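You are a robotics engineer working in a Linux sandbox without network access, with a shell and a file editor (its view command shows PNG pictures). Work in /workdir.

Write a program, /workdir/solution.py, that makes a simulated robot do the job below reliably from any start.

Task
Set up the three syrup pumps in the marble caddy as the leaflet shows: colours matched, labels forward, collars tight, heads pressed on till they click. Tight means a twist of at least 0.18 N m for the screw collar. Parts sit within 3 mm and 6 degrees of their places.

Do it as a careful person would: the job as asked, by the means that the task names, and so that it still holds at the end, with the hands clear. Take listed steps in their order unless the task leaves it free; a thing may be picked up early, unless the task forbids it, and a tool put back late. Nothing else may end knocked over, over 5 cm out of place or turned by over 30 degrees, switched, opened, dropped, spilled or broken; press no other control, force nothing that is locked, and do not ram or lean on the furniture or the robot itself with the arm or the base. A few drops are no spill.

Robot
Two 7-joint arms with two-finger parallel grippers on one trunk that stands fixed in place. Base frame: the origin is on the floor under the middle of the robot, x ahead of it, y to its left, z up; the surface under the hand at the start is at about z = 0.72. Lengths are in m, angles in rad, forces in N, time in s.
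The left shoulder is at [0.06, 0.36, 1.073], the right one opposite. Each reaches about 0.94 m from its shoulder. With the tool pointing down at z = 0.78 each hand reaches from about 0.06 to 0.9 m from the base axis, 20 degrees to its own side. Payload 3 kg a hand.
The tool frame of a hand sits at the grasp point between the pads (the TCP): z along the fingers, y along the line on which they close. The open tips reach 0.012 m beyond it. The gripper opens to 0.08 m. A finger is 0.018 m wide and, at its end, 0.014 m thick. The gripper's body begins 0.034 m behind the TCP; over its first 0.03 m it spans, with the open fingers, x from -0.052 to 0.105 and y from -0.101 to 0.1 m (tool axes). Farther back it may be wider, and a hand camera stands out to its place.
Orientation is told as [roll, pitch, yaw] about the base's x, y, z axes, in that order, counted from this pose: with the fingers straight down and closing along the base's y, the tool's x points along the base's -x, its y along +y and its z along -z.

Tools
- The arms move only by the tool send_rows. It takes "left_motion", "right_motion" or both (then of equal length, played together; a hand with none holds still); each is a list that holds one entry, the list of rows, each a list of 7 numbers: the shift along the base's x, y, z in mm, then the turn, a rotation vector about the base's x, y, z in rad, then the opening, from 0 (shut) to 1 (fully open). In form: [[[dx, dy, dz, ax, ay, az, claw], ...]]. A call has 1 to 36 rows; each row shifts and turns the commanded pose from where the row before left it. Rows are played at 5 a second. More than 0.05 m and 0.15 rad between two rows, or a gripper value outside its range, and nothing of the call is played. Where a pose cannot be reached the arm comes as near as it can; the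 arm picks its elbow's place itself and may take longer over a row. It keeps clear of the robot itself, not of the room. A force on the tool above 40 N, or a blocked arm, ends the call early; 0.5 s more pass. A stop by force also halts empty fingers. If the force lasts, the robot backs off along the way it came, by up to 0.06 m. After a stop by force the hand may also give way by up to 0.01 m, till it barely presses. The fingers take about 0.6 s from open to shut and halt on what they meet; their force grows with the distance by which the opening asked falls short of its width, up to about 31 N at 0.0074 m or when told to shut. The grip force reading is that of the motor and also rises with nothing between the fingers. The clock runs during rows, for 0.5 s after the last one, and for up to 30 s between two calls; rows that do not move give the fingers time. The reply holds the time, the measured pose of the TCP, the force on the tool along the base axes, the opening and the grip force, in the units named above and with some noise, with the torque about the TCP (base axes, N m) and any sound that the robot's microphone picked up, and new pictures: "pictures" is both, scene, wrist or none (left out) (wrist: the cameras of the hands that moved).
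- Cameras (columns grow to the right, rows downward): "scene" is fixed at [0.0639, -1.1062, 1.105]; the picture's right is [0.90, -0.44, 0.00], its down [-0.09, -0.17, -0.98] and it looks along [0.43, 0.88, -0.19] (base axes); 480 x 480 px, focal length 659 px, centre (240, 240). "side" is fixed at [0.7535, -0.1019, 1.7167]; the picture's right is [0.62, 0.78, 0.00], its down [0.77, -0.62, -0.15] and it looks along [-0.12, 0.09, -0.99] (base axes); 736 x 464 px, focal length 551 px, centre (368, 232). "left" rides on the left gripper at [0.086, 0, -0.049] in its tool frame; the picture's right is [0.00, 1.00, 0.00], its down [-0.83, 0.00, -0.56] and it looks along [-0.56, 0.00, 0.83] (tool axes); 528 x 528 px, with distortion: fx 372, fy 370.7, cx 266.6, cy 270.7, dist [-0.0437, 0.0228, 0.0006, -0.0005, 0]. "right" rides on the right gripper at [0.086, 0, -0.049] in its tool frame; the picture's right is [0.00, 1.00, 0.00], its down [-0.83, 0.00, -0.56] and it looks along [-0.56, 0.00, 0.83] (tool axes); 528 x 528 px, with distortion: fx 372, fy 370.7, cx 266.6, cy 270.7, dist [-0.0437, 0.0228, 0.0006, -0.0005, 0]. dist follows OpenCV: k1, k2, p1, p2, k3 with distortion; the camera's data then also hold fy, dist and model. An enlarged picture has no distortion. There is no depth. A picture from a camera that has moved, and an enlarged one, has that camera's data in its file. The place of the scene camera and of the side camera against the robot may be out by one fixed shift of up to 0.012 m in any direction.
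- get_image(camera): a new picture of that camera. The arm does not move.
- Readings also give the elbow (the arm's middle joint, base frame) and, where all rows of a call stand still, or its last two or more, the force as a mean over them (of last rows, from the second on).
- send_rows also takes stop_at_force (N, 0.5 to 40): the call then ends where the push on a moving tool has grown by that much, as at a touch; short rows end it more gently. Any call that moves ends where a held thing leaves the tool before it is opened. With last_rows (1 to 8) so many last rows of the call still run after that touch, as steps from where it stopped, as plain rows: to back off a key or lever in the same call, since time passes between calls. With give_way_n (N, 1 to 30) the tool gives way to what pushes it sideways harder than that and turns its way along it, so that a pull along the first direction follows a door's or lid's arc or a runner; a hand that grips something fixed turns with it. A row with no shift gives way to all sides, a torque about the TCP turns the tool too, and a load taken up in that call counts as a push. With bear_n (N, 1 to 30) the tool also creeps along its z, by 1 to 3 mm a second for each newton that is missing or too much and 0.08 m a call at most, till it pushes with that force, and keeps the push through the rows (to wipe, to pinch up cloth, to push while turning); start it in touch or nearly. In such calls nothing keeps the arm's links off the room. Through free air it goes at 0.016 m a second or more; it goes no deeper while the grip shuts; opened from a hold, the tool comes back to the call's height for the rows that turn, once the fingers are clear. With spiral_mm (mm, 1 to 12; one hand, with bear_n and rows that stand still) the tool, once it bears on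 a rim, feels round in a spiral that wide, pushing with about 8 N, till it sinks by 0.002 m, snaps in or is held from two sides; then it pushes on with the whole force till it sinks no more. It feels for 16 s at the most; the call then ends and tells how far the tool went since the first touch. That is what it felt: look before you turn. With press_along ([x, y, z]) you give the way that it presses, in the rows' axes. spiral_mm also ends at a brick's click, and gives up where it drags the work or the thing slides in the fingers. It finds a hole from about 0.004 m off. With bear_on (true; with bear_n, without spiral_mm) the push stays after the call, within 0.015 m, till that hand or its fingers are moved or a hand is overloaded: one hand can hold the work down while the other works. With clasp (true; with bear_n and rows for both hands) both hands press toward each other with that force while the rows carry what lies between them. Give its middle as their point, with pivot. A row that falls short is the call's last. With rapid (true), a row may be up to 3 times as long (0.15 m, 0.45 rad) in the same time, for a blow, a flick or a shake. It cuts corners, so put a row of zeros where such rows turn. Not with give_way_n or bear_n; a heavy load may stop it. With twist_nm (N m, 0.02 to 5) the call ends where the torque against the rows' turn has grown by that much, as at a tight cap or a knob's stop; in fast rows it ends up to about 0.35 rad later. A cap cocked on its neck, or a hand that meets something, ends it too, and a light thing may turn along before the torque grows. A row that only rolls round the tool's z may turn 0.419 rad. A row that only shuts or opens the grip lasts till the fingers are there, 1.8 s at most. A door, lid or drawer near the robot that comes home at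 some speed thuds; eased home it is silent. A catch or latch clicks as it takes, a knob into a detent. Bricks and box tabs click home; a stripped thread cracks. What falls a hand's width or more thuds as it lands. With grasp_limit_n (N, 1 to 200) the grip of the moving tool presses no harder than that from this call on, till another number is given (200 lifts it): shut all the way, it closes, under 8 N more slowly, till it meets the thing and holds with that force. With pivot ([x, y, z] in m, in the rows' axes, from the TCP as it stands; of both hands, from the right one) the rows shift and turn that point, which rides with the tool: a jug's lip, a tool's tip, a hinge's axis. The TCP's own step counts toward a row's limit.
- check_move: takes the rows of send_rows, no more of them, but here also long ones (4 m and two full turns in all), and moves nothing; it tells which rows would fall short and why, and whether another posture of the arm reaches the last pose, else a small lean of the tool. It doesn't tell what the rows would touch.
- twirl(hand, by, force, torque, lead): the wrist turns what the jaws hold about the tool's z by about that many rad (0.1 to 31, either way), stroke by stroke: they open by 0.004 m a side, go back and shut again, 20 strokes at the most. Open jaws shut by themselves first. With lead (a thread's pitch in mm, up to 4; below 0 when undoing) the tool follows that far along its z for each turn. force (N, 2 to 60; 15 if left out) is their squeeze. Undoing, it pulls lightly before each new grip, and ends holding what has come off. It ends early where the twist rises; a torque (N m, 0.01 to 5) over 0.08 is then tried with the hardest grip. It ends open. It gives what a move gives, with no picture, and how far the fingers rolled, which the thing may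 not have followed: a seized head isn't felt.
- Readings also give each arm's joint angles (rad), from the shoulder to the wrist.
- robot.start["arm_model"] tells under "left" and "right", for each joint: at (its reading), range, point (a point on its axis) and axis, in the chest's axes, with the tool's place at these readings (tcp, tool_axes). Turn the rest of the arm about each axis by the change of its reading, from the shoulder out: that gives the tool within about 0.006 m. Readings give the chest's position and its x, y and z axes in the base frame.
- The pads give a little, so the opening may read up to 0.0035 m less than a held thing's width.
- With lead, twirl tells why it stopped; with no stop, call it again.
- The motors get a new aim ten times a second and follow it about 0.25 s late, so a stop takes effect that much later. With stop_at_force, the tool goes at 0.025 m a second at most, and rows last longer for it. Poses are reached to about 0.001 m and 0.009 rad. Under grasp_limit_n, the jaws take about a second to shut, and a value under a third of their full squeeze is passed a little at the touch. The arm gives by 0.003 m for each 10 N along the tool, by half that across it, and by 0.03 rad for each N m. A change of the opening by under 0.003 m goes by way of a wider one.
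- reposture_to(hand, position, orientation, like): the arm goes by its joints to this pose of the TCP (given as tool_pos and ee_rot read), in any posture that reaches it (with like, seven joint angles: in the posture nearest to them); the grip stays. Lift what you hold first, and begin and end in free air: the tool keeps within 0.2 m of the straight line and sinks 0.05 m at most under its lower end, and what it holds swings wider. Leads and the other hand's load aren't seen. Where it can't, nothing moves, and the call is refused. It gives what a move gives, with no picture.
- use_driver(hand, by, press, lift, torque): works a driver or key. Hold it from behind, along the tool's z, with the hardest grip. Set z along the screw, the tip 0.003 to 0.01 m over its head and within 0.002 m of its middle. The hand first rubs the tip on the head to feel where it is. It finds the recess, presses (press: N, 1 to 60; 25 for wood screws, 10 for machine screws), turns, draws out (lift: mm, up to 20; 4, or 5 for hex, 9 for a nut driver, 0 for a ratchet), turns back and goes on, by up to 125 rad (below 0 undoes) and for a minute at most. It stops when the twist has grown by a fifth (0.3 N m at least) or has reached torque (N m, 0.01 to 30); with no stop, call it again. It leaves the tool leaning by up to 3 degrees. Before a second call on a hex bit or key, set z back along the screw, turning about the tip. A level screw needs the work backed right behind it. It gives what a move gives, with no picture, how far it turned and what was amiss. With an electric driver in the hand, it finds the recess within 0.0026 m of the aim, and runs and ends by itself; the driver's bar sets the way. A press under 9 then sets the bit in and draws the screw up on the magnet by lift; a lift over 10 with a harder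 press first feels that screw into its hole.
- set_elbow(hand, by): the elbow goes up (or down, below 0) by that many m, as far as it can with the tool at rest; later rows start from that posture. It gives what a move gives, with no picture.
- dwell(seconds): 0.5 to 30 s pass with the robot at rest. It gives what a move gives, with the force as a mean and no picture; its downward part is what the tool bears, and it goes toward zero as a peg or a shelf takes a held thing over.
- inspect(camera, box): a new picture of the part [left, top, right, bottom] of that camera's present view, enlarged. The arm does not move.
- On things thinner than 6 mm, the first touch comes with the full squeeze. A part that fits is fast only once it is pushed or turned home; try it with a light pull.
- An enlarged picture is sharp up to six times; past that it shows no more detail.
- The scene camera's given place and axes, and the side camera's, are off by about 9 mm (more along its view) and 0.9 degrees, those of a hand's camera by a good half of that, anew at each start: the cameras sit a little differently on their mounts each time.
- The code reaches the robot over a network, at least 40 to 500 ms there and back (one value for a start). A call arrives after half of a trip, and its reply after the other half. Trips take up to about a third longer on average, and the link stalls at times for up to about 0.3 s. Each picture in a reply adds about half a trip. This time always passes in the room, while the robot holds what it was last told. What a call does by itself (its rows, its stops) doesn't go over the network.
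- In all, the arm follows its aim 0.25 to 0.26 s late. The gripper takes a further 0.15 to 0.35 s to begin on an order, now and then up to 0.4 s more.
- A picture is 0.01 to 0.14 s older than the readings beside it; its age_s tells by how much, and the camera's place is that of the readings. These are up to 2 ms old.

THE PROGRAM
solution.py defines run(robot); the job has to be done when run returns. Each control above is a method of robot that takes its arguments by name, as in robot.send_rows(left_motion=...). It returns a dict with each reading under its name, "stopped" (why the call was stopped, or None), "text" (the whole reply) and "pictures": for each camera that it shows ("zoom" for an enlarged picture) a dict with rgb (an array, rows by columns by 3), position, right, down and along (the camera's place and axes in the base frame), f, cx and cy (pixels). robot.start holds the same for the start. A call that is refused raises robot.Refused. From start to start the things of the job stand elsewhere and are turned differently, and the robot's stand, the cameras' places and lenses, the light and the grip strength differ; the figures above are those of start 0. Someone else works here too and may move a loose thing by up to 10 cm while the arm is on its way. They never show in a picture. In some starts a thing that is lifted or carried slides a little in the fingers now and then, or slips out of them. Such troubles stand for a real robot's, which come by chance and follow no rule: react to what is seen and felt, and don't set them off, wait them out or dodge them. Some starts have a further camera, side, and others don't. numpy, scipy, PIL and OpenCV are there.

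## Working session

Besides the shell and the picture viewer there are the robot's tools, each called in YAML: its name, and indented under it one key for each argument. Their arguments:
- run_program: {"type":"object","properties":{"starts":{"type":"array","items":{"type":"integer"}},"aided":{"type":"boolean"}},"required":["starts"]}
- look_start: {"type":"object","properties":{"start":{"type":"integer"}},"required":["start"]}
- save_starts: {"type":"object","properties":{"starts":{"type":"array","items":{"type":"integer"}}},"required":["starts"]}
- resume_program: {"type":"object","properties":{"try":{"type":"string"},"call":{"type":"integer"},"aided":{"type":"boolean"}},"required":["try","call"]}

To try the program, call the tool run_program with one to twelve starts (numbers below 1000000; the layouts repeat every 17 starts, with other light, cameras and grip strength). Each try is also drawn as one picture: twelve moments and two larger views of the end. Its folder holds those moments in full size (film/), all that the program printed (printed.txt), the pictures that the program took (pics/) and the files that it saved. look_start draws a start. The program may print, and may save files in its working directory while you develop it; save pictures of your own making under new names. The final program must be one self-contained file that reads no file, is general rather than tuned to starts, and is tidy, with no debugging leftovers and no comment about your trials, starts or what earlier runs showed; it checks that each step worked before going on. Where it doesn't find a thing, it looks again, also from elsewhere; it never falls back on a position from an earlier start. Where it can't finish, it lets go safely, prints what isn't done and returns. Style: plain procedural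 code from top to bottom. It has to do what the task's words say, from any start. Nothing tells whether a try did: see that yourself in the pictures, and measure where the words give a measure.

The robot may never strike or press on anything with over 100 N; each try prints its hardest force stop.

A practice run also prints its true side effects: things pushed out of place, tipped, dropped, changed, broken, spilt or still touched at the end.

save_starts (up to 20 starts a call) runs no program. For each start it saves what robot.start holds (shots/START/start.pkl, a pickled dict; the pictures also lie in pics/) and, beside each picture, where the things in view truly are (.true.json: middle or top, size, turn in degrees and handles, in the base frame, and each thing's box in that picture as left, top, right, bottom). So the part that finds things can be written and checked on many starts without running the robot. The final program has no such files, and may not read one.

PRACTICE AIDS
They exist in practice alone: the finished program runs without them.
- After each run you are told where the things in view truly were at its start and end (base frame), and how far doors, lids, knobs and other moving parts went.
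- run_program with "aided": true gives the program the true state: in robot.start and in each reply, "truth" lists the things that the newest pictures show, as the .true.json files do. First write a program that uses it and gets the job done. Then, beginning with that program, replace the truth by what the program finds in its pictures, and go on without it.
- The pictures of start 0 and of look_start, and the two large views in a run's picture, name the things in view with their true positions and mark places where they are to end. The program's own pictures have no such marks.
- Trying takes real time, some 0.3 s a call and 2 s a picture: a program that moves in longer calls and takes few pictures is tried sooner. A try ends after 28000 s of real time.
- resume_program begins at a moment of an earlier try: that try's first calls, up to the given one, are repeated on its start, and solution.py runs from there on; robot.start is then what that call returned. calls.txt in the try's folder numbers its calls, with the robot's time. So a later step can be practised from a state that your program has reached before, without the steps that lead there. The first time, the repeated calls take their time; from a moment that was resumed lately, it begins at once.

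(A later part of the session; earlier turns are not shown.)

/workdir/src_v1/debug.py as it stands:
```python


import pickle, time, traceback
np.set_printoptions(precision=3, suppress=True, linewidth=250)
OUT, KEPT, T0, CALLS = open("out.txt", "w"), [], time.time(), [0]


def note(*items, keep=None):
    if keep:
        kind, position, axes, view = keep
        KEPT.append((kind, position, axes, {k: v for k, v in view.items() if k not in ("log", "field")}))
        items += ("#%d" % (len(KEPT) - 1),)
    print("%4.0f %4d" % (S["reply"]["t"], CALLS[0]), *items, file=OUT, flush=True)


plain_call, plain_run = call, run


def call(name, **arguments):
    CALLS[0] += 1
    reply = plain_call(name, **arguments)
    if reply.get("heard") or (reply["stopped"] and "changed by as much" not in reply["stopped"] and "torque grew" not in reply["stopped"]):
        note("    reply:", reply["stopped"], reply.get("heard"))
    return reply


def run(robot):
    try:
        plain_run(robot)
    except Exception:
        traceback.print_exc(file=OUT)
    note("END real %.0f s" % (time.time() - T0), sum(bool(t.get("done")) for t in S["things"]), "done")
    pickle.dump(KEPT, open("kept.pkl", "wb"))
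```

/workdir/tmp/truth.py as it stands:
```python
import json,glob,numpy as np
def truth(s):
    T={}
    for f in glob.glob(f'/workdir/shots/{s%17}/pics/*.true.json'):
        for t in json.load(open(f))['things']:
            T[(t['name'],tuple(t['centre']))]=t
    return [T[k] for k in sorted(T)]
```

```bash
cd /workdir && cat src/d_plan.py
```

```text
STEPS = ("bottle", "ring", "pump", "collar", "head")
FLAVOURS = ("chocolate", "caramel", "vanilla")
# The width and height of each grip, and the ledge that the fingertips stay above; "spout" is a head taken lengthwise.
GRIPS = {"bottle": (0.025, 0.118, 0.100), "ring": (0.038, 0.0, 0.0), "pump": (0.014, 0.129, 0.114),
         "collar": (0.035, 0.018, 0.0), "head": (0.026, 0.021, 0.0), "spout": (0.051, 0.021, 0.0)}
HEIGHT = {"caddy": 0.034, "bottle": 0.128, "ring": 0.009, "pump": 0.146, "collar": 0.019, "head": 0.024}
# The heights of a part's foot over the table: where it enters its place, where the fit gets narrow, at rest, and when done.
ENTRY = {"bottle": 0.034, "ring": 0.138, "pump": 0.138, "collar": 0.172, "head": 0.172}
NARROW = dict(ENTRY, pump=0.058, collar=0.141)
REST = {"bottle": 0.010, "ring": 0.110, "pump": 0.026, "collar": 0.1303, "head": 0.163}
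DONE = dict(REST, collar=0.1238, head=0.158)
SUPPORT = {"ring": "bottle", "pump": "bottle", "collar": "pump", "head": "collar"}
AWKWARD = 2.5
FACING = ("bottle", "head")
JAW_ROOM = 0.016
MAP_CORNER, MAP_CELL, MAP_SHAPE = (0.0, -0.9), 0.002, (700, 900)
MARGINS = ((0.0015, np.inf), (0.005, 4.0), (0.010, 1.5), (0.018, 0.5))
YAWS = np.radians(np.arange(0, 360, 5))
PITCHES = np.arange(-6, 7) / 10


def box_points(xs, ys, zs):
    """Points on the sides of a box in the tool's frame and on its end toward the fingertips."""
    points = patch(*(np.linspace(low, high, math.ceil((high - low) / step) + 1)
                     for (low, high), step in zip((xs, ys, zs), (0.0065, 0.0065, 0.02))))
    return points[np.isin(points[:, 0], xs) | np.isin(points[:, 1], ys) | (points[:, 2] == zs[1])]


HAND_BODY = np.vstack([box_points((-0.023, 0.023), (-0.102, 0.102), (-0.054, -0.034)),
                       box_points((-0.032, 0.032), (-0.102, 0.102), (-0.1, -0.054)),
                       box_points((-0.053, -0.03), (-0.02, 0.02), (-0.09, -0.041)),
                       box_points((0.03, 0.07), (-0.008, 0.008), (-0.1, -0.066)),
                       box_points((0.07, 0.111), (-0.016, 0.016), (-0.08, -0.038))]
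                      + [circle(z, 45)[::3, :3] / 1000 for z in (-100, -125, -150)])
FINGER = np.vstack([box_points((-0.0095, 0.0095), (0, 0.015), (-0.008, 0.012)),
                    box_points((-0.011, 0.011), (0, 0.026), (-0.034, -0.012))])
BOWL = np.vstack([circle(-50 * math.cos(angle), 50 * math.sin(angle))[::4, :3] for angle in np.arange(0.1, 1.6, 0.24)]) / 50


def cells(points):
    return tuple(np.clip((points[..., i] - MAP_CORNER[i]) / MAP_CELL + 0.5, 0, MAP_SHAPE[i] - 1).astype(np.int32) for i in (0, 1))


def height_map(things, clutter=True):
    top = np.zeros(MAP_SHAPE, np.float32)
    if clutter:
        np.maximum.at(top, cells(S["clutter"]), S["clutter"][:, 2])
        top = cv2.dilate(top, np.ones((3, 3), np.uint8))
    for thing in things:
        for points in solids(thing):
            outline = cv2.convexHull(np.column_stack(cells(points)[::-1]))
            top = np.maximum(top, cv2.fillConvexPoly(np.zeros_like(top), outline, float(points[:, 2].max())))
    return top


def widened(top, by):
    return cv2.dilate(top, cv2.getStructuringElement(cv2.MORPH_ELLIPSE, (2 * round(by / MAP_CELL) + 1,) * 2))


def obstacles(things):
    top = height_map(things)
    return [widened(top, margin + 0.002) + margin for margin, _ in MARGINS]


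def others(*left_out):
    return [thing for thing in S["things"] if not any(thing is other for other in left_out + (S["held"],))]


def wrist_centres(hand, positions, axes):
    end = positions - WRIST_LENGTH * axes[:, :, 2]
    out = end - shoulder(hand)
    out -= axes[:, :, 2] * (out * axes[:, :, 2]).sum(1)[:, None]
    return end, end - 0.088 * out / np.linalg.norm(out, axis=1)[:, None]


def carried(points, positions, axes):
    return np.float32(positions)[:, None] + np.float32(points) @ np.float32(axes).transpose(0, 2, 1)


def arm_points(hand, positions, axes, opening):
    """Points on the fingers, and on the hand, the wrist and the forearm, for each pose."""
    end, wrist = wrist_centres(hand, positions, axes)
    length = np.linalg.norm(wrist - shoulder(hand), axis=1)[:, None]
    span = (wrist - shoulder(hand)) / length
    rise, toward = UP - span * span[:, 2:], np.minimum((UPPER_ARM ** 2 - FOREARM ** 2 + length ** 2) / (2 * length), UPPER_ARM)
    elbow = shoulder(hand) + span * toward + rise / np.linalg.norm(rise, axis=1)[:, None] * np.sqrt(UPPER_ARM ** 2 - toward ** 2)
    inward = -SIDE[hand] * np.cross(end - wrist, axes[:, :, 2]) / 0.088
    balls = ([(end, 0.048), ((end + wrist) / 2, 0.05)] + [(wrist + shift * inward, 0.054) for shift in (-0.01, 0.035, 0.08)]
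             + [(wrist + share * (elbow - wrist) + shift * inward, radius)
                for share, shift, radius in ((0.12, 0.09, 0.042), (0.25, 0.085, 0.04), (0.4, 0.06, 0.045), (0.55, 0.01, 0.06))])
    fingers = np.vstack([(FINGER + [0, opening / 2, 0]) * [1, side, 1] for side in (-1, 1)])
    body = [carried(HAND_BODY, positions, axes)] + [np.float32(middle)[:, None] + np.float32(radius * BOWL) for middle, radius in balls]
    return carried(fingers, positions, axes), np.concatenate(body, axis=1)


def reach_costs(hand, positions, axes, yaws, up_to):
    """How awkward each pose is for the arm's reach and the wrist's range, also when raised to a height."""
    end, wrist = wrist_centres(hand, positions, axes)
    raised = wrist_centres(hand, np.c_[positions[:, :2], np.maximum(positions[:, 2], up_to)], axes)[1]
    stretch = np.maximum(*(np.linalg.norm(point - shoulder(hand), axis=1) for point in (wrist, raised)))
    twist = abs(wrap(yaws - bearing(hand, end) + SIDE[hand] * np.pi / 4))
    costs = (np.maximum(stretch - 0.66, 0) / 0.035) ** 2 + (np.maximum(twist - 2, 0) / 0.6) ** 2 + 0.03 * twist
    costs += (np.maximum(-SIDE[hand] * end[:, 1] - 0.1, 0) / 0.08) ** 2
    return np.where((stretch > 0.706) | (stretch < 0.28) | (twist > 2.65), np.inf, costs)


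def pose_costs(hand, positions, pitches, yaws, opening, maps, up_to=0.0):
    """How awkward each pose is for the arm and by its nearness to things; infinite where it can't be."""
    axes = Rotation.from_euler("xyz", np.c_[0 * yaws, pitches, yaws]).as_matrix() @ TOOL_DOWN
    costs = reach_costs(hand, positions, axes, yaws, up_to)
    live = np.isfinite(costs)
    fingers, body = arm_points(hand, positions[live], axes[live], opening)
    points = np.concatenate([fingers, body], axis=1)
    rows, columns = cells(points)
    poses, spots = np.nonzero(points[..., 2] < maps[-1][rows, columns])
    nearness = np.zeros(len(points))
    for top, (_, penalty) in zip(maps[::-1], MARGINS[::-1]):
        nearness[poses[points[poses, spots, 2] < top[rows[poses, spots], columns[poses, spots]]]] = penalty
    nearness[body[..., 2].min(1, initial=9) < S["table"] + 0.008] = np.inf
    costs[live] += nearness
    return costs


def grip_height(grip, pitch):
    _, height, ledge = GRIPS[grip]
    return np.maximum(height, ledge + 0.012 * np.cos(pitch) + 0.009 * abs(np.sin(pitch)) + 0.0015)


def grip_spot(thing, grip):
    return thing["p"] - thing["R"][:, 1] * (0.0125 if grip == "spout" else 0)


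def grips(thing):
    return ("head", "spout") if thing["kind"] == "head" else (thing["kind"],)


def name(thing):
    pocket = thing["pocket"]
    colour = thing["colour"] if pocket is None else S["colours"][pocket]
    return "a " + thing["kind"] if colour is None else "the %s %s" % (FLAVOURS[colour], thing["kind"])


def loose(*kinds):
    return [thing for thing in S["things"] if thing["kind"] in kinds and thing["pocket"] is None]


def placed(kind, pocket):
    return next((thing for thing in S["things"] if thing["kind"] == kind and thing["pocket"] == pocket), None)


def empty_pockets(kind):
    return [pocket for pocket in range(3) if not placed(kind, pocket)]


def outside(pocket):
    return [thing for thing in others() if thing["pocket"] != pocket]


def support(kind, pocket):
    return placed(SUPPORT[kind], pocket) if kind in SUPPORT else S["caddy"]


def pocket_middle(pocket):
    return S["caddy"]["p"] + S["caddy"]["R"][:, 0] * POCKETS[pocket] / 1000


def over(kind, pocket, height):
    """The point on the axis of a part's place at a height over the table."""
    below = support(kind, pocket)
    middle = pocket_middle(pocket) if below is None or below is S["caddy"] else below["p"]
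    return np.r_[middle[:2], S["table"] + height]


def finished_stacks(kinds):
    return [{"kind": kind, "p": over(kind, pocket, DONE[kind]), "R": S["caddy"]["R"], "pocket": pocket}
            for kind in kinds for pocket in range(3)]


def site_costs(grip, foot, things, turn=0.0):
    """The costs of holding an upright part at a place, by hand, pitch and yaw."""
    pitches, yaws = (grid.ravel() for grid in np.meshgrid(PITCHES, YAWS + turn, indexing="ij"))
    positions, maps = foot + UP * grip_height(grip, pitches)[:, None], obstacles(things)
    costs = [pose_costs(hand, positions, pitches, yaws, GRIPS[grip][0] + JAW_ROOM, maps, S["table"] + 0.3)
             + (pitches / 0.45) ** 2 for hand in HANDS]
    return np.reshape(costs, (2, len(PITCHES), len(YAWS)))


def spout_costs(thing, grip):
    """Keeps the fingers off a head's spout, or square on its tip."""
    along = abs(np.cos(YAWS - heading(thing["R"])))
    return {"head": np.where(along > 0.66, np.inf, 0), "spout": np.where(along < 0.97, np.inf, 1)}.get(grip, 0 * along)


def pick_costs(thing, grip, things):
    return site_costs(grip, grip_spot(thing, grip), [other for other in things if other is not thing]) + spout_costs(thing, grip)


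def easiest_pick(thing, things):
    cost = np.inf
    for grip in grips(thing):
        if cost > 1:
            cost = min(cost, pick_costs(thing, grip, things).min())
    return cost


def seat_costs(thing, pocket):
    """The costs of fitting a part, by hand, pitch and the yaw at which it is taken, and the turn on the way."""
    kind = thing["kind"]
    turn = heading(S["caddy"]["R"]) - heading(thing["R"]) if kind in FACING else 0.0
    around = [other for other in outside(pocket) if other is not thing]
    return site_costs(kind, over(kind, pocket, REST[kind] if kind == "collar" else DONE[kind]), around, turn) + (PITCHES[:, None] / 0.3) ** 2


def direct_plan(thing, pocket, picks, seats):
    """The best way to take a part and fit it in one go."""
    facing = thing["kind"] in FACING
    total = picks + (seats if facing else seats.min(2, keepdims=True))
    total[HANDS.index(S["hand"] or "right")] -= 0.4
    h, i, j = np.unravel_index(total.argmin(), total.shape)
    return {"cost": total[h, i, j], "hand": HANDS[h], "pitch": PITCHES[i], "grip": thing["kind"], "pick_yaw": YAWS[j],
            "place_yaw": None if facing else YAWS[seats[h, i].argmin()], "pocket": pocket}


def free_spots(thing):
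    """A few open spots on the table, among the things of the job, that both hands reach well; each with its cost."""
    top = height_map(others(thing) + finished_stacks(STEPS))
    low, tall = (cv2.distanceTransform((top < S["table"] + height).astype(np.uint8), cv2.DIST_L2, 5) * MAP_CELL
                 for height in (0.004, 0.045))
    (x_low, y_low), (x_high, y_high) = S["extent"]
    spots = patch(np.arange(min(x_low, 0.41), x_high, 0.01), np.arange(y_low + 0.03, y_high - 0.03, 0.01), [S["table"]])
    far = np.maximum(*(np.linalg.norm((spots - shoulder(hand))[:, :2], axis=1) for hand in HANDS))
    costs = (50 * np.maximum(0.075 - low[cells(spots)], 0) + 15 * np.maximum(0.15 - tall[cells(spots)], 0)
             + 15 * np.maximum(far - 0.7, 0) + 0.5 * np.linalg.norm(spots - thing["p"], axis=1))
    if thing["kind"] == "bottle":
        costs += 12 * np.maximum(0.13 - low[cells(spots)], 0) + 4 * (spots[:, 0] - spots[0, 0])
    costs[low[cells(spots)] < 0.045] = np.inf
    chosen = []
    for _ in range(3):
        chosen.append((spots[costs.argmin()], costs.min()))
        costs[np.linalg.norm(spots - chosen[-1][0], axis=1) < 0.09] = np.inf
    return chosen


def aside_plan(thing, seats):
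    """The best way to set a part down on a free spot, turned so that it can go on to its place from there."""
    kind, plans = thing["kind"], []
    picks = {grip: pick_costs(thing, grip, others()) for grip in grips(thing)}
    for spot, spot_cost in free_spots(thing):
        there = {grip: site_costs(grip, spot, others(thing)) for grip in picks}
        for grip, steps in itertools.product(picks, range(0, len(YAWS), 2)):
            first = picks[grip] + np.roll(there[grip], -steps, axis=2)
            second = (np.roll(there[kind], -steps, axis=2) + spout_costs(thing, kind) + seats if kind in FACING
                      else there[kind].min(2) + seats.min(2))
            h, i, j = np.unravel_index(first.argmin(), first.shape)
            plans.append({"cost": first.min() + min(second.min(), 20) + spot_cost + 0.05 * abs(wrap(YAWS[steps])), "hand": HANDS[h],
                          "pitch": PITCHES[i], "grip": grip, "pick_yaw": YAWS[j], "place_yaw": YAWS[j] + YAWS[steps], "spot": spot})
    return min(plans, key=lambda plan: plan["cost"])


def blocker(thing):
    """The loose thing that is most in the way of taking this one."""
    near = [other for other in loose("bottle", "ring", "collar", "head") if other is not thing and other["moves"] < 2
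            and np.linalg.norm(other["p"] - thing["p"]) < (0.3 if other["kind"] == "bottle" else 0.07)
            and easiest_pick(other, others()) < np.inf]
    return min(near, default=None,
               key=lambda other: min(easiest_pick(thing, others(other)), 30) + np.linalg.norm(other["p"] - thing["p"]))


def next_to_clear():
    """A loose thing that has to be set aside now, because the growing stacks would put a part out of reach."""
    fixed = [thing for thing in S["things"] if thing["pocket"] is not None] + loose("caddy", "pump")
    for thing in loose("ring", "collar", "head"):
        step = STEPS.index(thing["kind"])
        later = easiest_pick(thing, loose("caddy", *STEPS[step:]) + finished_stacks(STEPS[:step + 1]))
        if later > AWKWARD and thing["moves"] < 2:
            fair = max(AWKWARD, easiest_pick(thing, fixed) + 1)
            if later > fair:
                now = easiest_pick(thing, others())
                chosen = (blocker(thing) if now > fair else None) or (thing if now < later else None)
                if chosen:
                    return chosen
    return None


def next_transfer(kind):
    """The part of this kind that goes next, and how: first to the place that is hardest to get at."""
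    parts, pockets = loose(kind), empty_pockets(kind)
    picks = [pick_costs(part, kind, others()) for part in parts]
    seats = {(i, pocket): seat_costs(part, pocket) for i, part in enumerate(parts) for pocket in pockets
             if part["colour"] in (None, S["colours"][pocket])}
    plans = {(i, pocket): direct_plan(parts[i], pocket, picks[i], costs) for (i, pocket), costs in seats.items()}
    pairings = [list(enumerate(order)) for order in itertools.permutations(pockets) if all(pair in plans for pair in enumerate(order))]
    pairs = min(pairings, key=lambda pairing: sum(min(plans[pair]["cost"], 20) for pair in pairing))
    i, pocket = max(pairs, key=lambda pair: min(seats[pair].min(), 20) - min(picks[pair[0]].min(), 30))
    part, plan = parts[i], plans[i, pocket]
    if plan["cost"] > AWKWARD and kind != "pump" and part["moves"] < 3:
        aside = aside_plan(part, seats[i, pocket])
        plan = aside if aside["cost"] + 1 < plan["cost"] else plan
    if plan["cost"] == np.inf and blocker(part):
        part = blocker(part)
        plan = aside_plan(part, seat_costs(part, 1))
    return part, plan


def best_stroke(collar):
    """The hand, its pitch and the widest span of yaws through which it can screw this collar."""
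    costs = site_costs("collar", over("collar", collar["pocket"], DONE["collar"]), outside(collar["pocket"]))
    options = []
    for (h, hand), (i, pitch), limit in itertools.product(enumerate(HANDS), enumerate(PITCHES), (AWKWARD, 7)):
        yaws = unwind(hand, collar["p"], YAWS)
        for free, group in itertools.groupby(np.argsort(yaws), lambda j: costs[h, i, j] < limit):
            span = yaws[list(group)]
            if free and len(span) > 3:
                middle, half = span.mean(), min(np.ptp(span) / 2 - 0.03, 1.15)
                merit = 2 * half - 3 * abs(pitch) - limit / 4 + 0.6 * (hand == S["hand"])
                options.append((merit, hand, pitch, middle + half, middle - half))
    if not options:
        raise Trouble("there is no room to turn " + name(collar))
    return max(options)[1:]


def clear_height(hand, position, angles):
    """The lowest height at which the hand and its load can go over to a pose."""
    start, start_angles = tool(hand)
    load = (np.vstack(solids(S["held"])) - start) @ matrix(start_angles) @ TOOL_DOWN if S["held"] else np.zeros((1, 3))
    top = np.maximum(widened(height_map(others()), 0.02), S["table"] + 0.017) + 0.018
    z = max(position[2], S["table"] + HEIGHT["bottle"] + 0.027)
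    for _ in range(3):
        points, turns = route(np.r_[start[:2], z], start_angles, np.r_[position[:2], z], angles)
        axes = turns.as_matrix() @ TOOL_DOWN
        swept = np.concatenate(arm_points(hand, points, axes, 0.08 * max(S["claw"][hand], 0.5)) + (carried(load, points, axes),), axis=1)
        z += max((top[cells(swept)] - swept[..., 2]).max(), 0)
    return max(min(z, S["table"] + 0.45), position[2])


def travel(hand, position, angles, **options):
    """Goes up, over and, feeling its way, down to a pose; the other hand makes way first."""
    if S["hand"] not in (hand, None):
        park()
    S["hand"] = hand
    position, angles = np.array(position, float), np.array(angles, float)
    z = clear_height(hand, position, angles)
    if z > tool(hand)[0][2] + 0.002:
        rise(hand, z - tool(hand)[0][2], rest=0)
    if z > position[2] + 0.002:
        move(hand, np.r_[position[:2], z], angles, rest=1)
        options["stop_at_force"] = 5
    reply = move(hand, position, angles, **options)
    note("  travel", hand, position, angles, "z %.3f" % z, "miss", (tool(hand)[0] - position) * 1000, tool(hand)[1] - angles, reply[hand + "_joint angles"])
    return reply


def park():
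    hand, (x, y, z) = S["hand"], PARK
    if hand:
        travel(hand, [x, y * SIDE[hand], z], [0, 0, 0], rest=0)
        S["hand"] = None
```

```bash
cd /workdir && cat src/e_stock.py
```

```text
AREA = (0.28, 1.0, -0.55, 0.5)
RACK_FLOOR = 0.008
FOUND = {"caddy": 0.6, "bottle": 0.6, "pump": 0.65, "collar": 0.92, "ring": 0.68, "head": 0.62}
PRESENT = 0.45


def survey():
    views = []
    for hand in HANDS:
        S["claw"][hand] = 1.0
        for (x, y, z, pitch, yaw), shift in itertools.product(STATIONS, (-0.015, 0.015)):
            angles = np.array([0, pitch, -SIDE[hand] * yaw])
            position = np.array([x, y * SIDE[hand], z]) + matrix(angles)[:, 1] * shift
            go = move if S["hand"] == hand else travel
            views.append(make_view(hand, go(hand, position, angles, rest=3, pictures="wrist")))
    return views


def clear_views(thing, views):
    """The views without what stands between the camera and this thing."""
    def hides(other, view):
        if other["kind"] == "caddy" or (other["pocket"] is not None and other["pocket"] == thing["pocket"]):
            return False
        nearer = np.linalg.norm((other["p"] - view["p"])[:2]) < np.linalg.norm((thing["p"] - view["p"])[:2])
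        return nearer or thing["kind"] == "caddy"
    return [masked(view, [other for other in others(thing) if hides(other, view)]) for view in views]


def refit(thing, views, reach, lift=0.0):
    """Fits an upright thing anew, within about this reach sideways and this lift; gives its pose and score."""
    model, views = model_of(thing, views), clear_views(thing, views)
    turn = 0 if model is MOUTH else {"caddy": 6, "bottle": 20, "head": 35}.get(thing["kind"], 0) * reach
    fits = [fit(model, thing["p"], spin(heading(thing["R"])), views, [reach * share, reach * share, lift, 0, 0, turn]) for share in (0.4, 1)]
    return max(fits, key=lambda found: found[2])


def confirm(thing, views, reach):
    """Brings a thing's pose up to date from close views."""
    position, axes, score = refit(thing, views, reach)
    last = match(model_of(thing, views), position, axes, clear_views(thing, views[-1:]))
    note("  confirm", name(thing), "%.2f %.2f" % (score, last), position, "shift", (position - thing["p"]) * 1000, "%.1f" % np.degrees(wrap(heading(axes) - heading(thing["R"]))), keep=(thing["kind"], position, axes, views[-1]))
    if min(score, last) < PRESENT:
        raise Trouble(name(thing) + " isn't where it was")
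    thing.update(p=position, R=axes)


def find(kind, number, views):
    """Adds the likeliest things of a kind that stand where nothing known does."""
    def vacant(position):
        return height_map(S["things"], clutter=False)[cells(position)] == 0

    z, fits = S["table"] + (RACK_FLOOR if kind == "pump" else 0), []
    for position, axes, _ in candidates(kind, views, z, AREA, 3 if kind == "caddy" else 10):
        if vacant(position):
            thing = {"kind": kind, "p": position, "R": axes, "pocket": None, "colour": None, "moves": 0}
            position, axes, score = refit(thing, views, 0.003, 0.001)
            fits.append((score, dict(thing, p=np.r_[position[:2], z], R=axes)))
    note("  find", kind, np.array(sorted((score for score, _ in fits), reverse=True)))
    for score, thing in sorted(fits, key=lambda pair: -pair[0]):
        if score > FOUND[kind] and len(loose(kind)) < number and vacant(thing["p"]):
            S["things"].append(thing)
    if len(loose(kind)) < number:
        raise Trouble("a %s is not to be seen" % kind)


def middle_of(values, otherwise):
    values = values[np.isfinite(values)]
    return np.median(values) if len(values) else otherwise


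def shade(inside, around):
    """How light and warm a colour is against its surroundings, and how far its hue is from yellow toward red."""
    if np.isnan(inside).all():
        raise Trouble("a colour is not to be seen")
    red, green, blue = inside.T
    return (middle_of(red - blue, 0) + 2 * middle_of(red - around[:, 0], 0),
            math.atan2(middle_of(red - green, 0), middle_of(green - blue, 0)))


def ring_shade(ring, views):
    views = clear_views(ring, views)
    return shade(*(tints(circle(z, radius)[:, :3], UP, ring["p"], ring["R"], views) for z, radius in ((9, 16.5), (0, 30))))


def sort_colours(shades, colours):
    """Shares out the colours: chocolate is the darkest, and of the others vanilla is the yellower."""
    left, result = list(range(len(shades))), [1] * len(shades)
    note("  shades", np.array(shades).ravel())
    for colour, measure in ((0, 0), (2, 1)):
        if colour in colours:
            chosen = min(left, key=lambda i: shades[i][measure])
            result[chosen] = colour
            left.remove(chosen)
    return result


def pocket_colours(views):
    caddy = S["caddy"]
    views, strip = clear_views(caddy, views), np.linspace(-18, 18, 7)
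    return sort_colours([shade(*(tints(patch(x + strip, [y], [34]), UP, caddy["p"], caddy["R"], views) for y in (-33, 33)))
                         for x in POCKETS], range(3))


def view_from(point, outward):
    """Takes a picture of a point from above and from the given side."""
    position = np.r_[(point + 0.05 * outward)[:2], S["table"] + 0.22]
    pitches, yaws = (grid.ravel() for grid in np.meshgrid(PITCHES, YAWS))
    axes = Rotation.from_euler("xyz", np.c_[0 * yaws, pitches, yaws]).as_matrix() @ TOOL_DOWN
    sight = position + axes @ CAMERA_PLACE - point
    sight /= np.linalg.norm(sight, axis=1)[:, None]
    awkward = (pitches / 0.4) ** 2 - 12 * sight @ outward + 30 * (1 + (sight * (axes @ CAMERA_AXIS)).sum(1))
    maps = obstacles(others())
    costs = np.array([pose_costs(hand, position + 0 * sight, pitches, yaws, 0.08, maps) + awkward + (hand != S["hand"]) for hand in HANDS])
    h, best = np.unravel_index(costs.argmin(), costs.shape)
    if costs.min() == np.inf:
        return []
    hand = HANDS[h]
    return [make_view(hand, travel(hand, position, [0, pitches[best], unwind(hand, position, yaws[best])], rest=3, pictures="wrist"))]


def label_tints(bottle, face, views):
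    """The colours of a face where a label has its lower white, its upper white and its coloured band."""
    return [tints(patch(np.linspace(-15, 15, 7), [-23.2], heights), [0, -1, 0], bottle["p"], bottle["R"] @ spin(face * np.pi / 2), views)
            for heights in ([44, 47, 53], [64, 65, 66], [71, 72, 73])]


def label_signs(bottle, views):
    """For each face, from the front on, the step in blue from white to band; nan where it isn't seen."""
    faces = [label_tints(bottle, face, views) for face in range(4)]
    return np.array([middle_of((white - band - 0.4 * np.maximum(low - white, 0))[:, 2], np.nan) for low, white, band in faces])


def read_label(bottle, views):
    """Makes the face with the label the bottle's front, looking at doubtful faces from close by; gives the band's shade."""
    views = clear_views(bottle, views)
    signs = np.nan_to_num(label_signs(bottle, views), nan=0.1)
    for face in np.argsort(-signs):
        note("  label", signs)
        second, best = np.sort(signs)[-2:]
        if best > 0.27 and best - second > 0.2:
            break
        outward = -(bottle["R"] @ spin(face * np.pi / 2))[:, 1]
        close = clear_views(bottle, view_from(bottle["p"] + UP * 0.065 + outward * 0.023, outward))
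        new_signs = label_signs(bottle, close)
        signs, views = np.where(np.isfinite(new_signs), new_signs, signs), views + close
    bottle["R"] = bottle["R"] @ spin(signs.argmax() * np.pi / 2)
    low, _, band = label_tints(bottle, 0, views)
    red, green, blue = (band - low).T
    return middle_of(red, -0.35), math.atan2(middle_of(red - green, 0.1), middle_of(green - blue, 0.3))


def check_stacks(stacked, old_caddy, views):
    """Takes the parts already fitted along with the caddy, and forgets those that are no longer on their stack."""
    turn = S["caddy"]["R"] @ old_caddy["R"].T
    shifted = np.linalg.norm(S["caddy"]["p"] - old_caddy["p"]) + 0.1 * abs(heading(turn)) > 0.003
    for thing in stacked:
        if shifted:
            thing.update(p=S["caddy"]["p"] + turn @ (thing["p"] - old_caddy["p"]), R=turn @ thing["R"])
    S["things"] += stacked
    for pocket in range(3):
        for thing in filter(None, [placed(kind, pocket) for kind in STEPS[::-1]]):
            score = refit(thing, views, 0.002, 0.002)[2]
            note("  stack", name(thing), "%.2f" % score)
            if score > PRESENT:
                break
            S["things"] = others(thing)


def find_parts(views):
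    stacked, old_caddy = [thing for thing in S["things"] if thing["pocket"] is not None], S["caddy"]
    S["things"] = []
    find("caddy", 1, views[::2])
    S["caddy"] = S["things"][0]
    if S["extent"] is None:
        S["table"] = refit(S["caddy"], views, 0.001, 0.002)[0][2]
        S["caddy"]["p"][2] = S["table"]
        S["colours"] = pocket_colours(views)
    check_stacks(stacked, old_caddy or S["caddy"], views[::2])
    for kind in ("bottle", "pump", "collar", "ring", "head"):
        if empty_pockets(kind):
            find(kind, len(empty_pockets(kind)), views[::2])


def take_stock():
    """Looks the table over from many sides and finds the caddy, every part and whatever else stands about."""
    views = survey()
    if S["extent"] is None:
        calibrate(views)
    known = {"things": S["things"], "caddy": S["caddy"]}
    try:
        find_parts(views)
    except Trouble:
        S.update(known)
        raise
    points, top = raised_points(views, S["table"]), height_map(S["things"], clutter=False)
    fringe = np.where(widened(top, 0.03)[cells(points)] > 0, S["table"] + 0.025, 0)
    S["clutter"] = points[points[:, 2] > np.maximum(widened(top, 0.016)[cells(points)] + 0.012, fringe)]
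    if S["extent"] is None:
        places = np.array([thing["p"][:2] for thing in S["things"]])
        S["extent"] = places.min(0), places.max(0)
    for kind, measure in (("ring", ring_shade), ("bottle", read_label)):
        shades = [measure(thing, views) for thing in loose(kind)]
        for thing, colour in zip(loose(kind), sort_colours(shades, [S["colours"][pocket] for pocket in empty_pockets(kind)])):
            thing["colour"] = colour
    note("stock", "table %.4f" % S["table"], S["colours"], *("\n   %s %s %.0f" % (name(thing), thing["p"] * 1000, np.degrees(heading(thing["R"]))) for thing in S["things"]))
```

```bash
cd /workdir && cat src/f_job.py src/debug.py build.py
```

```text
ROUNDS = 4
FULL_GRIP = 200
PITCH_OF_THREAD = 0.003
TWIST = 0.25
NUDGES = ((0, 0), (0, 0), (1, 0), (-1, 0), (0, 1), (0, -1), (2, 0), (-2, 0))


def shut_on(hand, thing, grip, force=FULL_GRIP):
    width = set_jaws(hand, 0, grasp_limit_n=force)
    note("  shut", width, S["reply"][hand + "_grasp_force"])
    if not -0.0045 < width - GRIPS[grip][0] < 0.003:
        set_jaws(hand, GRIPS[grip][0] + JAW_ROOM)
        raise Trouble("the fingers didn't close on " + name(thing))


def note_hold(hand, position, axes):
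    """Keeps how the held part sits: its foot from the grasp point, the pitch at which it is upright, and its turn."""
    point, angles = tool(hand)
    local = matrix(angles).T @ axes
    pitch = -math.atan2(local[0, 2], local[2, 2])
    S["hold"].update(offset=matrix(angles).T @ (position - point), pitch=pitch, turn=heading(matrix([0, pitch, 0]) @ local))


def carry(hand):
    """Brings the held part's pose up to date from the hand's."""
    (point, angles), hold = tool(hand), S["hold"]
    S["held"].update(p=point + matrix(angles) @ hold["offset"], R=matrix(angles) @ matrix([0, -hold["pitch"], 0]) @ spin(hold["turn"]))
    return S["held"]["p"]


def holding(hand, foot, yaw):
    """The hand's pose that has the held part upright with its foot at a point."""
    angles = np.array([0, S["hold"]["pitch"], unwind(hand, foot, yaw)])
    return foot - matrix(angles) @ S["hold"]["offset"], angles


def check_hold(hand, view):
    """Makes sure that the part is still in the fingers, and sees how it sits there now."""
    thing, (point, angles) = S["held"], tool(hand)
    carry(hand)
    model = LIFTED_PUMP if thing["kind"] == "pump" else MODELS[thing["kind"]]
    turn = 0.02 if thing["kind"] in FACING else 0
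    firm, slid = (fit(model, thing["p"], thing["R"], [view], spread, point, spin(angles[2]))
                  for spread in ([0.0005, 0.0005, 0, 0, 0.003, turn / 2], [0.003, 0.0005, 0.005, 0, 0.12, 4 * turn]))
    note("  hold", "%.2f %.2f" % (firm[2], slid[2]), *(np.r_[(f[0] - thing["p"]) @ spin(angles[2]) * 1000, np.degrees(Rotation.from_matrix(f[1] @ thing["R"].T).as_rotvec() @ spin(angles[2]))[1:]] for f in (firm, slid)), view["width"], keep=(thing["kind"], firm[0], firm[1], view))
    position, axes, score = slid if slid[2] > 1.15 * firm[2] + 0.02 else firm
    if view["width"] < GRIPS[S["hold"]["grip"]][0] - 0.006 or score < 0.3:
        raise Trouble(name(thing) + " has slipped")
    note_hold(hand, position, axes)
    carry(hand)


def take(thing, plan):
    """Looks at a part from close by and takes it; False if it stands so differently that the plan no longer fits."""
    hand, grip, kind = plan["hand"], plan["grip"], thing["kind"]
    angles = np.array([0, plan["pitch"], unwind(hand, thing["p"], plan["pick_yaw"])])
    height, was, was_heading = grip_height(grip, plan["pitch"]), thing["p"], heading(thing["R"])
    S["claw"][hand] = (GRIPS[grip][0] + JAW_ROOM) / 0.08
    views = [make_view(hand, travel(hand, grip_spot(thing, grip) + UP * (height + 0.085), angles, rest=3, pictures="wrist"))]
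    confirm(thing, views, 0.004)
    if np.linalg.norm(thing["p"] - was) > 0.004 or abs(wrap(heading(thing["R"]) - was_heading)) > 0.06:
        return False
    above = UP * (HEIGHT[kind] + 0.017 + 0.009 * abs(angles[1]))
    views.append(make_view(hand, move(hand, grip_spot(thing, grip) + above, angles, rest=3, stop_at_force=4, pictures="wrist")))
    confirm(thing, views, 0.0015)
    point = grip_spot(thing, grip) + UP * height
    met = lower(hand, point - UP * (0.003 if kind == "ring" else 0), angles, 3, 0.008)
    note("  down", met, (tool(hand)[0] - point) * 1000)
    if met and tool(hand)[0][2] > point[2] + 0.003:
        raise Trouble("the fingers met something beside " + name(thing))
    if met:
        point[2] = tool(hand)[0][2] + 0.0007
    settle(hand, point, angles, 0.0008)
    shut_on(hand, thing, grip, 10 if grip == "spout" else FULL_GRIP)
    point, angles = tool(hand)
    across = matrix(angles)[:, 1]
    centred = thing["p"] - across * (across @ (grip_spot(thing, grip) + UP * height - point))
    S.update(held=thing, hold={"grip": grip, "origin": (thing["p"], angles[2])})
    note_hold(hand, centred, thing["R"])
    S["hold"]["offset"][1] = (thing["p"] - grip_spot(thing, grip)) @ across
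    rise(hand, 0.11 if kind == "pump" else 0.02, rest=1, stop_at_force=10)
    carry(hand)
    return True


def let_go(hand):
    """Opens the fingers, draws them off upward and gives a view of the part that is left."""
    thing = S["held"]
    if thing:
        carry(hand)
        thing["R"] = spin(heading(thing["R"]))
    set_jaws(hand, S["reply"][hand + "_gripper_width"] + JAW_ROOM)
    S["held"] = None
    return [make_view(hand, rise(hand, 0.055, rest=3, stop_at_force=6, pictures="wrist"))]


def set_down(hand, foot, yaw):
    thing = S["held"]
    gap = 0.105 if thing["kind"] == "pump" else 0.02
    check_hold(hand, make_view(hand, travel(hand, *holding(hand, foot + UP * gap, yaw), rest=3, pictures="wrist")))
    lower(hand, *holding(hand, foot - UP * 0.006, yaw), 3.5, 0.008)
    note("  set down", (carry(hand) - foot) * 1000)
    views = let_go(hand)
    thing["p"][2] = foot[2]
    confirm(thing, views, 0.004)


def aim(hand, pocket, yaw, height, views, go=move):
    """Holds the part over its place and measures both in one picture; gives the yaw at which it faces forward."""
    thing = S["held"]
    kind = thing["kind"]
    yaw = heading(S["caddy"]["R"]) - S["hold"]["turn"] if kind in FACING else yaw
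    position, angles = holding(hand, over(kind, pocket, height), yaw)
    options = {"stop_at_force": 5} if go is move else {}
    view = make_view(hand, go(hand, position, angles, rest=3, pictures="wrist", **options))
    check_hold(hand, view)
    views.append(masked(view, [thing]))
    confirm(support(kind, pocket), views[-2:], 0.002)
    yaw = heading(S["caddy"]["R"]) - S["hold"]["turn"] if kind in FACING else yaw
    return yaw


def insert(hand, pocket, yaw):
    """Lowers the held part into its place; where it meets an edge it feels round, or backs out and looks again."""
    thing, views = S["held"], []
    kind = thing["kind"]
    yaw = aim(hand, pocket, yaw, ENTRY[kind] + 0.04, views, travel)
    for nudge in NUDGES:
        yaw = aim(hand, pocket, yaw, ENTRY[kind] + 0.008, views)
        shift = spin(yaw)[:, :2] @ nudge / 1000
        for height, step in ((NARROW[kind] + 0.004, 0.018), (NARROW[kind] - 0.004, 0.002), (REST[kind] - 0.002, 0.004)):
            if step == 0.002:
                settle(hand, *holding(hand, over(kind, pocket, height + 0.007) + shift, yaw), 0.0007)
            if lower(hand, *holding(hand, over(kind, pocket, height) + shift, yaw), 3.5, step):
                break
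        for feel in (True, True, False):
            left = carry(hand)[2] - S["table"] - REST[kind]
            note("  insert", nudge, "left %.1f" % (left * 1000), (carry(hand) - over(kind, pocket, 0))[:2] * 1000, S["reply"][hand + "_force"], S["reply"][hand + "_ft_torque"])
            if left < 0.0025:
                return
            if not (feel and kind in ("collar", "head") and left < 0.016):
                break
            if not send(hand, [[0] * 6] * 3, bear_n=8, spiral_mm=2.5, press_along=[0, 0, -1])["stopped"]:
                break
        rise(hand, S["table"] + ENTRY[kind] + 0.008 - carry(hand)[2], rest=1, stop_at_force=15)
    raise Trouble(name(thing) + " doesn't go into its place")


def press(hand):
    """Presses the gripped head down; tells whether it clicked."""
    for force in (17, 23, 30):
        if not S["clicks"]:
            send(hand, [[0] * 6] * 8, bear_n=force, press_along=[0, 0, -1])
            note("  press", force, S["clicks"], "z %.1f" % ((tool(hand)[0][2] - S["table"]) * 1000), S["reply"][hand + "_force"])
    send(hand, [[0] * 6] * 4, bear_n=2, press_along=[0, 0, -1])
    return S["clicks"] > 0


def swivel(hand, angle, step, lead=0.0, **options):
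    """Turns the hand about the upright through its grasp point, rising by the lead for each turn."""
    count = math.ceil(abs(angle) / step)
    return send(hand, [[0, 0, 1000 * lead * angle / (2 * np.pi) / count, 0, 0, angle / count]] * count, **options)


def reach_round(hand, thing, angles):
    """Brings the open fingers down round a fitted part."""
    kind = thing["kind"]
    S["claw"][hand] = (GRIPS[kind][0] + JAW_ROOM) / 0.08
    point = thing["p"] + UP * grip_height(kind, angles[1])
    confirm(thing, [make_view(hand, travel(hand, point + UP * 0.06, angles, rest=3, pictures="wrist"))], 0.002)
    point = thing["p"] + UP * grip_height(kind, angles[1])
    if lower(hand, point, angles, 4, 0.015):
        raise Trouble("the fingers met something beside " + name(thing))
    settle(hand, point, angles, 0.0008)


def tighten(collar):
    """Screws a collar down stroke by stroke, till a slow stroke with a fresh grip meets the twist asked."""
    hand, pitch, first, last = best_stroke(collar)
    note(" tighten", hand, pitch, first, last)
    reach_round(hand, collar, np.array([0, pitch, first]))
    turned, tight = 0.0, 0
    while tight < 2:
        if turned > 24:
            raise Trouble(name(collar) + " doesn't get tight")
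        shut_on(hand, collar, "collar")
        yaw = tool(hand)[1][2]
        if tight:
            stop = swivel(hand, max(last - yaw, -0.8), 0.03, twist_nm=TWIST)["stopped"]
        else:
            stop = swivel(hand, last - yaw, 0.12, PITCH_OF_THREAD, twist_nm=TWIST)["stopped"]
        point, angles = tool(hand)
        turned += yaw - angles[2]
        note("  stroke %.2f" % turned, stop, (point - collar["p"]) * 1000, S["reply"][hand + "_force"], S["reply"][hand + "_ft_torque"])
        if stop and "torque" not in stop:
            raise Trouble("the hand met something while turning " + name(collar))
        tight = tight + 1 if stop else 0
        collar["p"] = np.r_[(collar["p"] + point)[:2] / 2, max(collar["p"][2] - PITCH_OF_THREAD * (yaw - angles[2]) / (2 * np.pi),
                                                                S["table"] + DONE["collar"])]
        if tight < 2:
            set_jaws(hand, GRIPS["collar"][0] + 0.012)
            swivel(hand, first - angles[2], 0.14)
            settle(hand, collar["p"] + UP * grip_height("collar", pitch), np.array([0, pitch, first]), 0.0008)
    see_seated(collar, let_go(hand))


def see_seated(thing, views):
    """Makes sure by its height that a collar or a head is right down."""
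    kind = thing["kind"]
    thing["p"][2] = S["table"] + DONE[kind]
    position, _, score = refit(thing, views, 0.001, 0.003)
    note("  seated", "%.2f" % score, (position - thing["p"]) * 1000)
    if score < PRESENT or position[2] > thing["p"][2] + 0.003:
        thing["p"][2] = S["table"] + REST[kind]
        raise Trouble(name(thing) + " isn't right down")
    confirm(thing, views, 0.0015)
    thing["done"] = True


def press_again(head):
    costs = pick_costs(head, "head", outside(head["pocket"]))
    h, i, j = np.unravel_index(costs.argmin(), costs.shape)
    hand = HANDS[h]
    reach_round(hand, head, np.array([0, PITCHES[i], unwind(hand, head["p"], YAWS[j])]))
    shut_on(hand, head, "head")
    S["clicks"] = 0
    press(hand)
    see_seated(head, let_go(hand))


def fit_part(hand, pocket, yaw):
    thing = S["held"]
    kind = thing["kind"]
    S["clicks"] = 0
    insert(hand, pocket, yaw)
    clicked = kind == "head" and press(hand)
    thing.update(pocket=pocket, done=kind not in ("collar", "head"))
    views = let_go(hand)
    thing["p"][2] = S["table"] + REST[kind]
    if clicked:
        see_seated(thing, views)
    else:
        confirm(thing, views, 0.002)
    note("  placed", (thing["p"] - over(kind, pocket, 0))[:2] * 1000, "%.1f" % np.degrees(wrap(heading(thing["R"]) - heading(S["caddy"]["R"]))), thing["done"])


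def transfer(thing, plan):
    note("transfer", name(thing), thing["p"], {key: np.round(value, 2).tolist() if isinstance(value, (float, np.ndarray)) else value for key, value in plan.items()})
    if plan["cost"] == np.inf:
        raise Trouble("there is no room to take " + name(thing))
    if take(thing, plan):
        if "spot" in plan:
            thing["moves"] += 1
            set_down(plan["hand"], plan["spot"], plan["place_yaw"])
        else:
            fit_part(plan["hand"], plan["pocket"], plan["place_yaw"])


def do_job():
    take_stock()
    for _ in range(15):
        thing = next_to_clear()
        if not thing:
            break
        transfer(thing, aside_plan(thing, seat_costs(thing, 1)))
    for kind in STEPS:
        for _ in range(20):
            for thing in filter(None, [placed(kind, pocket) for pocket in range(3)]):
                if not thing["done"]:
                    (tighten if kind == "collar" else press_again)(thing)
            if not loose(kind):
                break
            transfer(*next_transfer(kind))


def recover():
    """Puts back what is held, lets go and lifts the hand clear."""
    hand, thing = S["hand"], S["held"]
    if not hand:
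        return
    if thing and look(hand)["width"] > GRIPS[S["hold"]["grip"]][0] - 0.006:
        carry(hand)
        set_down(hand, *S["hold"]["origin"])
    S["held"] = None
    if S["claw"][hand] == 0:
        set_jaws(hand, S["reply"][hand + "_gripper_width"] + JAW_ROOM)
    rise(hand, max(S["table"] + 0.25 - tool(hand)[0][2], 0.01))


def attempt(*steps):
    """Runs the steps in turn; tells whether they all went through."""
    try:
        for step in steps:
            step()
    except (Trouble, S["robot"].Refused) as trouble:
        print(trouble)
        note("TROUBLE", trouble)
        return False
    return True


def run(robot):
    S.update(robot=robot, reply=robot.start, clicks=0, claw=dict.fromkeys(HANDS, 1.0), hand="left", held=None, hold=None,
             mount=dict.fromkeys(HANDS, np.zeros(6)), table=0.72, things=[], caddy=None, colours=None,
             clutter=np.zeros((0, 3)), extent=None)
    for _ in range(ROUNDS):
        if attempt(do_job):
            break
        attempt(recover) or attempt(recover)
    attempt(park)
    for kind, pocket in itertools.product(STEPS, range(3)):
        if not (placed(kind, pocket) or {}).get("done"):
            print("not done: the %s in pocket %d" % (kind, pocket + 1))


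import pickle, time, traceback
np.set_printoptions(precision=3, suppress=True, linewidth=250)
LIMIT = 3000
OUT, KEPT, T0, CALLS = open("out.txt", "w"), [], time.time(), [0]


def note(*items, keep=None):
    if keep:
        kind, position, axes, view = keep
        KEPT.append((kind, position, axes, {k: v for k, v in view.items() if k not in ("log", "field")}))
        items += ("#%d" % (len(KEPT) - 1),)
    print("%4.0f %4d" % (S["reply"]["t"], CALLS[0]), *items, file=OUT, flush=True)


plain_call, plain_run = call, run


def call(name, **arguments):
    CALLS[0] += 1
    if time.time() - T0 > LIMIT:
        raise SystemError("out of practice time")
    reply = plain_call(name, **arguments)
    if reply.get("heard") or (reply["stopped"] and "changed by as much" not in reply["stopped"] and "torque grew" not in reply["stopped"]):
        note("    reply:", reply["stopped"], reply.get("heard"))
    return reply


plain_recover = recover


def recover():
    if S["hand"]:
        view = look(S["hand"])
        note("  scene", view["width"], tool(S["hand"]), keep=("caddy", np.zeros(3), np.eye(3), view))
        pickle.dump(KEPT, open("kept.pkl", "wb"))
    plain_recover()


def run(robot):
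    try:
        plain_run(robot)
    except Exception:
        traceback.print_exc(file=OUT)
    note("END real %.0f s" % (time.time() - T0), sum(bool(t.get("done")) for t in S["things"]), "done")
    pickle.dump(KEPT, open("kept.pkl", "wb"))
import glob, re, sys
text = "".join(open(f).read() for f in sorted(glob.glob('/workdir/src/[a-z]_*.py')))
if 'final' in sys.argv:
    text = "".join(line for line in text.splitlines(True) if not line.strip().startswith('note('))
else:
    text += open('/workdir/src/debug.py').read()
open('/workdir/solution.py', 'w').write(text)
print(len(text.splitlines()), 'lines')
```

```bash
cd /workdir && ls; ls runs | tail -20; ls tmp; cat tmp/lib.py tmp/k.py tmp/t22.py tmp/t23.py; nproc; free -g
```

```text
build.py
pics
runs
shots
solution.py
src
src_v1
start0
tmp
013_start35
014_start31
014_start32
014_start33
015_start0
016_start2
017_start0
018_start0
019_start36
019_start37
019_start38
019_start39
019_start40
019_start41
019_start42
019_start43
019_start44
019_start45
019_start46
019_start47
a.png
b.png
base.py
cal.py
cal2.py
cal3.py
g1.py
g2.py
geo.py
k.py
lib.py
m.py
m_left_0.png
m_left_1.png
m_right_0.png
m_right_1.png
m_scene_0.png
m_scene_1.png
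m_side_0.png
m_side_1.png
mont.py
o1.txt
o2.txt
r.py
rep.py
show.py
survey0.py
survey1.py
t1.py
t10.py
t11.py
t12.py
t13.py
t14.py
t15.py
t16.py
t17.py
t18.py
t19.py
t2.py
t20.py
t21.py
t22.py
t23.py
t3.py
t4.py
t5.py
t6.py
t7.py
t8.py
t9.py
truth.py
import sys,glob,pickle,time,os
for f in sorted(glob.glob('/workdir/src/[a-z]_*.py')): exec(compile(open(f).read(),f,'exec'))
from truth import truth
def note(*a,keep=None): print(*a)
np.set_printoptions(precision=2,suppress=True,linewidth=220)
SETS={int(d.split('start')[1])%17:d for d in glob.glob('/workdir/runs/01[234]_start*')}
def load(l):
    d=SETS[l]; S['mount']={h:np.zeros(6) for h in HANDS}; c=d+'/mount.pkl'
    if os.path.exists(c): S['mount']=pickle.load(open(c,'rb'))
    V=[make_view(h,{'pictures':{h:pic},h+'_tool_pos':p,h+'_ee_rot':a,h+'_gripper_width':0.08}) for h,pic,p,a,q,e in pickle.load(open(d+'/log.pkl','rb'))]
    if not os.path.exists(c):
        t=time.time(); ok=calibrate(V); pickle.dump(S['mount'],open(c,'wb')); print(l,ok,'%.1f'%(time.time()-t),S['mount']['right']*1000,S['mount']['left']*1000)
    return V
def save(f,im): cv2.imwrite(f,np.ascontiguousarray(im[...,::-1]))
def grid(ims,cols,f='/workdir/tmp/a.png'):
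    ims=list(ims)
    while len(ims)%cols: ims.append(ims[0]*0)
    save(f,np.vstack([np.hstack(ims[i:i+cols]) for i in range(0,len(ims),cols)]))
def true_things(l):
    T=[]
    for t in truth(l):
        n=t['name']; k=[w for w in ('caddy','bottle','ring','collar','head','pump') if w in n][0]
        p=np.array(t['centre'],float); p[2]-=t['size'][2]/2; y=np.radians(t['yaw'])
        if k=='head': p[:2]-=0.0125*np.array([np.sin(y),-np.cos(y)])
        c=[i for i,w in enumerate((('choc','brown'),('caramel','orange'),('vanilla','yellow'))) if any(q in n for q in w)]
        T.append(dict(kind=k,p=p,yaw=y,colour=c[0] if c else None))
    return T
X0=np.array([-1.79,-1.11,1.77,2.25,-1.84,-5.47,1.45,1.97,10.57,2.16,-6.48,-9.24])/1000
def old(run,i,w=0.08):
    tag,h,pic,(p,R)=pickle.load(open('/workdir/runs/%s_start0/log.pkl'%run,'rb'))[i]
    S['mount']={'left':X0[:6],'right':X0[6:]}
    return make_view(h,{'pictures':{h:pic},h+'_tool_pos':p,h+'_ee_rot':Rotation.from_matrix(R).as_euler('xyz'),h+'_gripper_width':w})
def overlay(v,items,size=500,half=None,gain=True):
    px=[edge_pixels(m,p,R,v)[1] for m,p,R in items]; a=np.vstack(px)
    if not len(a): return np.zeros((size,size,3),np.uint8)
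    c=(a.min(0)+a.max(0))/2; h=half or (a.max(0)-a.min(0)).max()/2*1.25+4; k=size/2/h
    im=cv2.warpAffine(v['rgb'],np.array([[k,0,size/2-k*c[0]],[0,k,size/2-k*c[1]]]),(size,size),flags=cv2.INTER_CUBIC)
    if gain: im=np.clip(255*(im/np.percentile(im,99.5))**0.7,0,255).astype(np.uint8)
    for q,col in zip(px,[(0,255,0),(255,0,255),(0,255,255),(255,0,0)]*4):
        for u in (q-c)*k+size/2: cv2.circle(im,(int(u[0]*16),int(u[1]*16)),16,col,-1,cv2.LINE_AA,4)
    return im
import sys; sys.path.insert(0,'/workdir/tmp')
from lib import *
def kept(run):
    K=pickle.load(open(glob.glob('/workdir/runs/%s*/kept.pkl'%run)[0],'rb'))
    return K
def full(v):
    v=dict(v); v['log']=cv2.GaussianBlur(np.log(v['rgb'].astype(np.float32)+10),(0,0),0.7); v['field']=edge_field(v['log']); return v
from k import *
# usage: run idx[+idx] ... ; overlays
run=sys.argv[1]; K=kept(run); ims=[]
half=float(os.environ.get('HALF',0)) or None
for a in sys.argv[2:]:
    if a.startswith('r'): K=kept(a[1:]); continue
    items=[]
    for i in map(int,a.split('+')):
        kind,p,R,v=K[i]
        M=LIFTED_PUMP if (kind=='pump' and v['width']<0.016) else NEAR_PUMP if kind=='pump' else MODELS[kind]
        if not items: v0=v
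        else:
            if kind=='caddy': M=M[np.linalg.norm((p+M[:,:3]@R.T/1000-items[0][1])[:,:2],axis=1)<0.045]
            if kind=='bottle': M=MOUTH
        items.append((M,p,R))
    ims.append(overlay(v0,items,size=int(os.environ.get('SIZE',640)),half=half))
grid(ims,int(os.environ.get('COLS',3)))
from k import *
ims=[]
for l in (0,5):
    V=load(l)
    for h in HANDS[:1]:
        vs=[v for v in V if v['hand']==h]
        a=np.median([v['rgb'] for v in vs],0).astype(np.uint8)
        f=np.mean([v['field'] for v in vs],0); m=np.clip(np.hypot(f[...,0],f[...,1])*140,0,255).astype(np.uint8)
        a=np.clip(255*(a/200.)**0.6,0,255).astype(np.uint8)
        v=vs[0]; p,ax=v['tool']
        pts=project(v,p+np.array([[x,s*y,z] for s in (-1,1) for x in (-9,9) for y in (40,54) for z in (12,-8)])/1000@ax.T)
        for im in (a,np.dstack([m]*3)):
            z=cv2.resize(im[270:528,0:264],None,fx=3.6,fy=3.6,interpolation=cv2.INTER_CUBIC)
            for u in pts: cv2.circle(z,(int((u[0]+.5)*3.6),int((u[1]-270+.5)*3.6)),3,(0,255,0),-1)
            ims.append(z)
grid(ims,2)
2
               total        used        free      shared  buff/cache   available
Mem:               3           0           2           0           0           3
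Swap:              0           0           0
```

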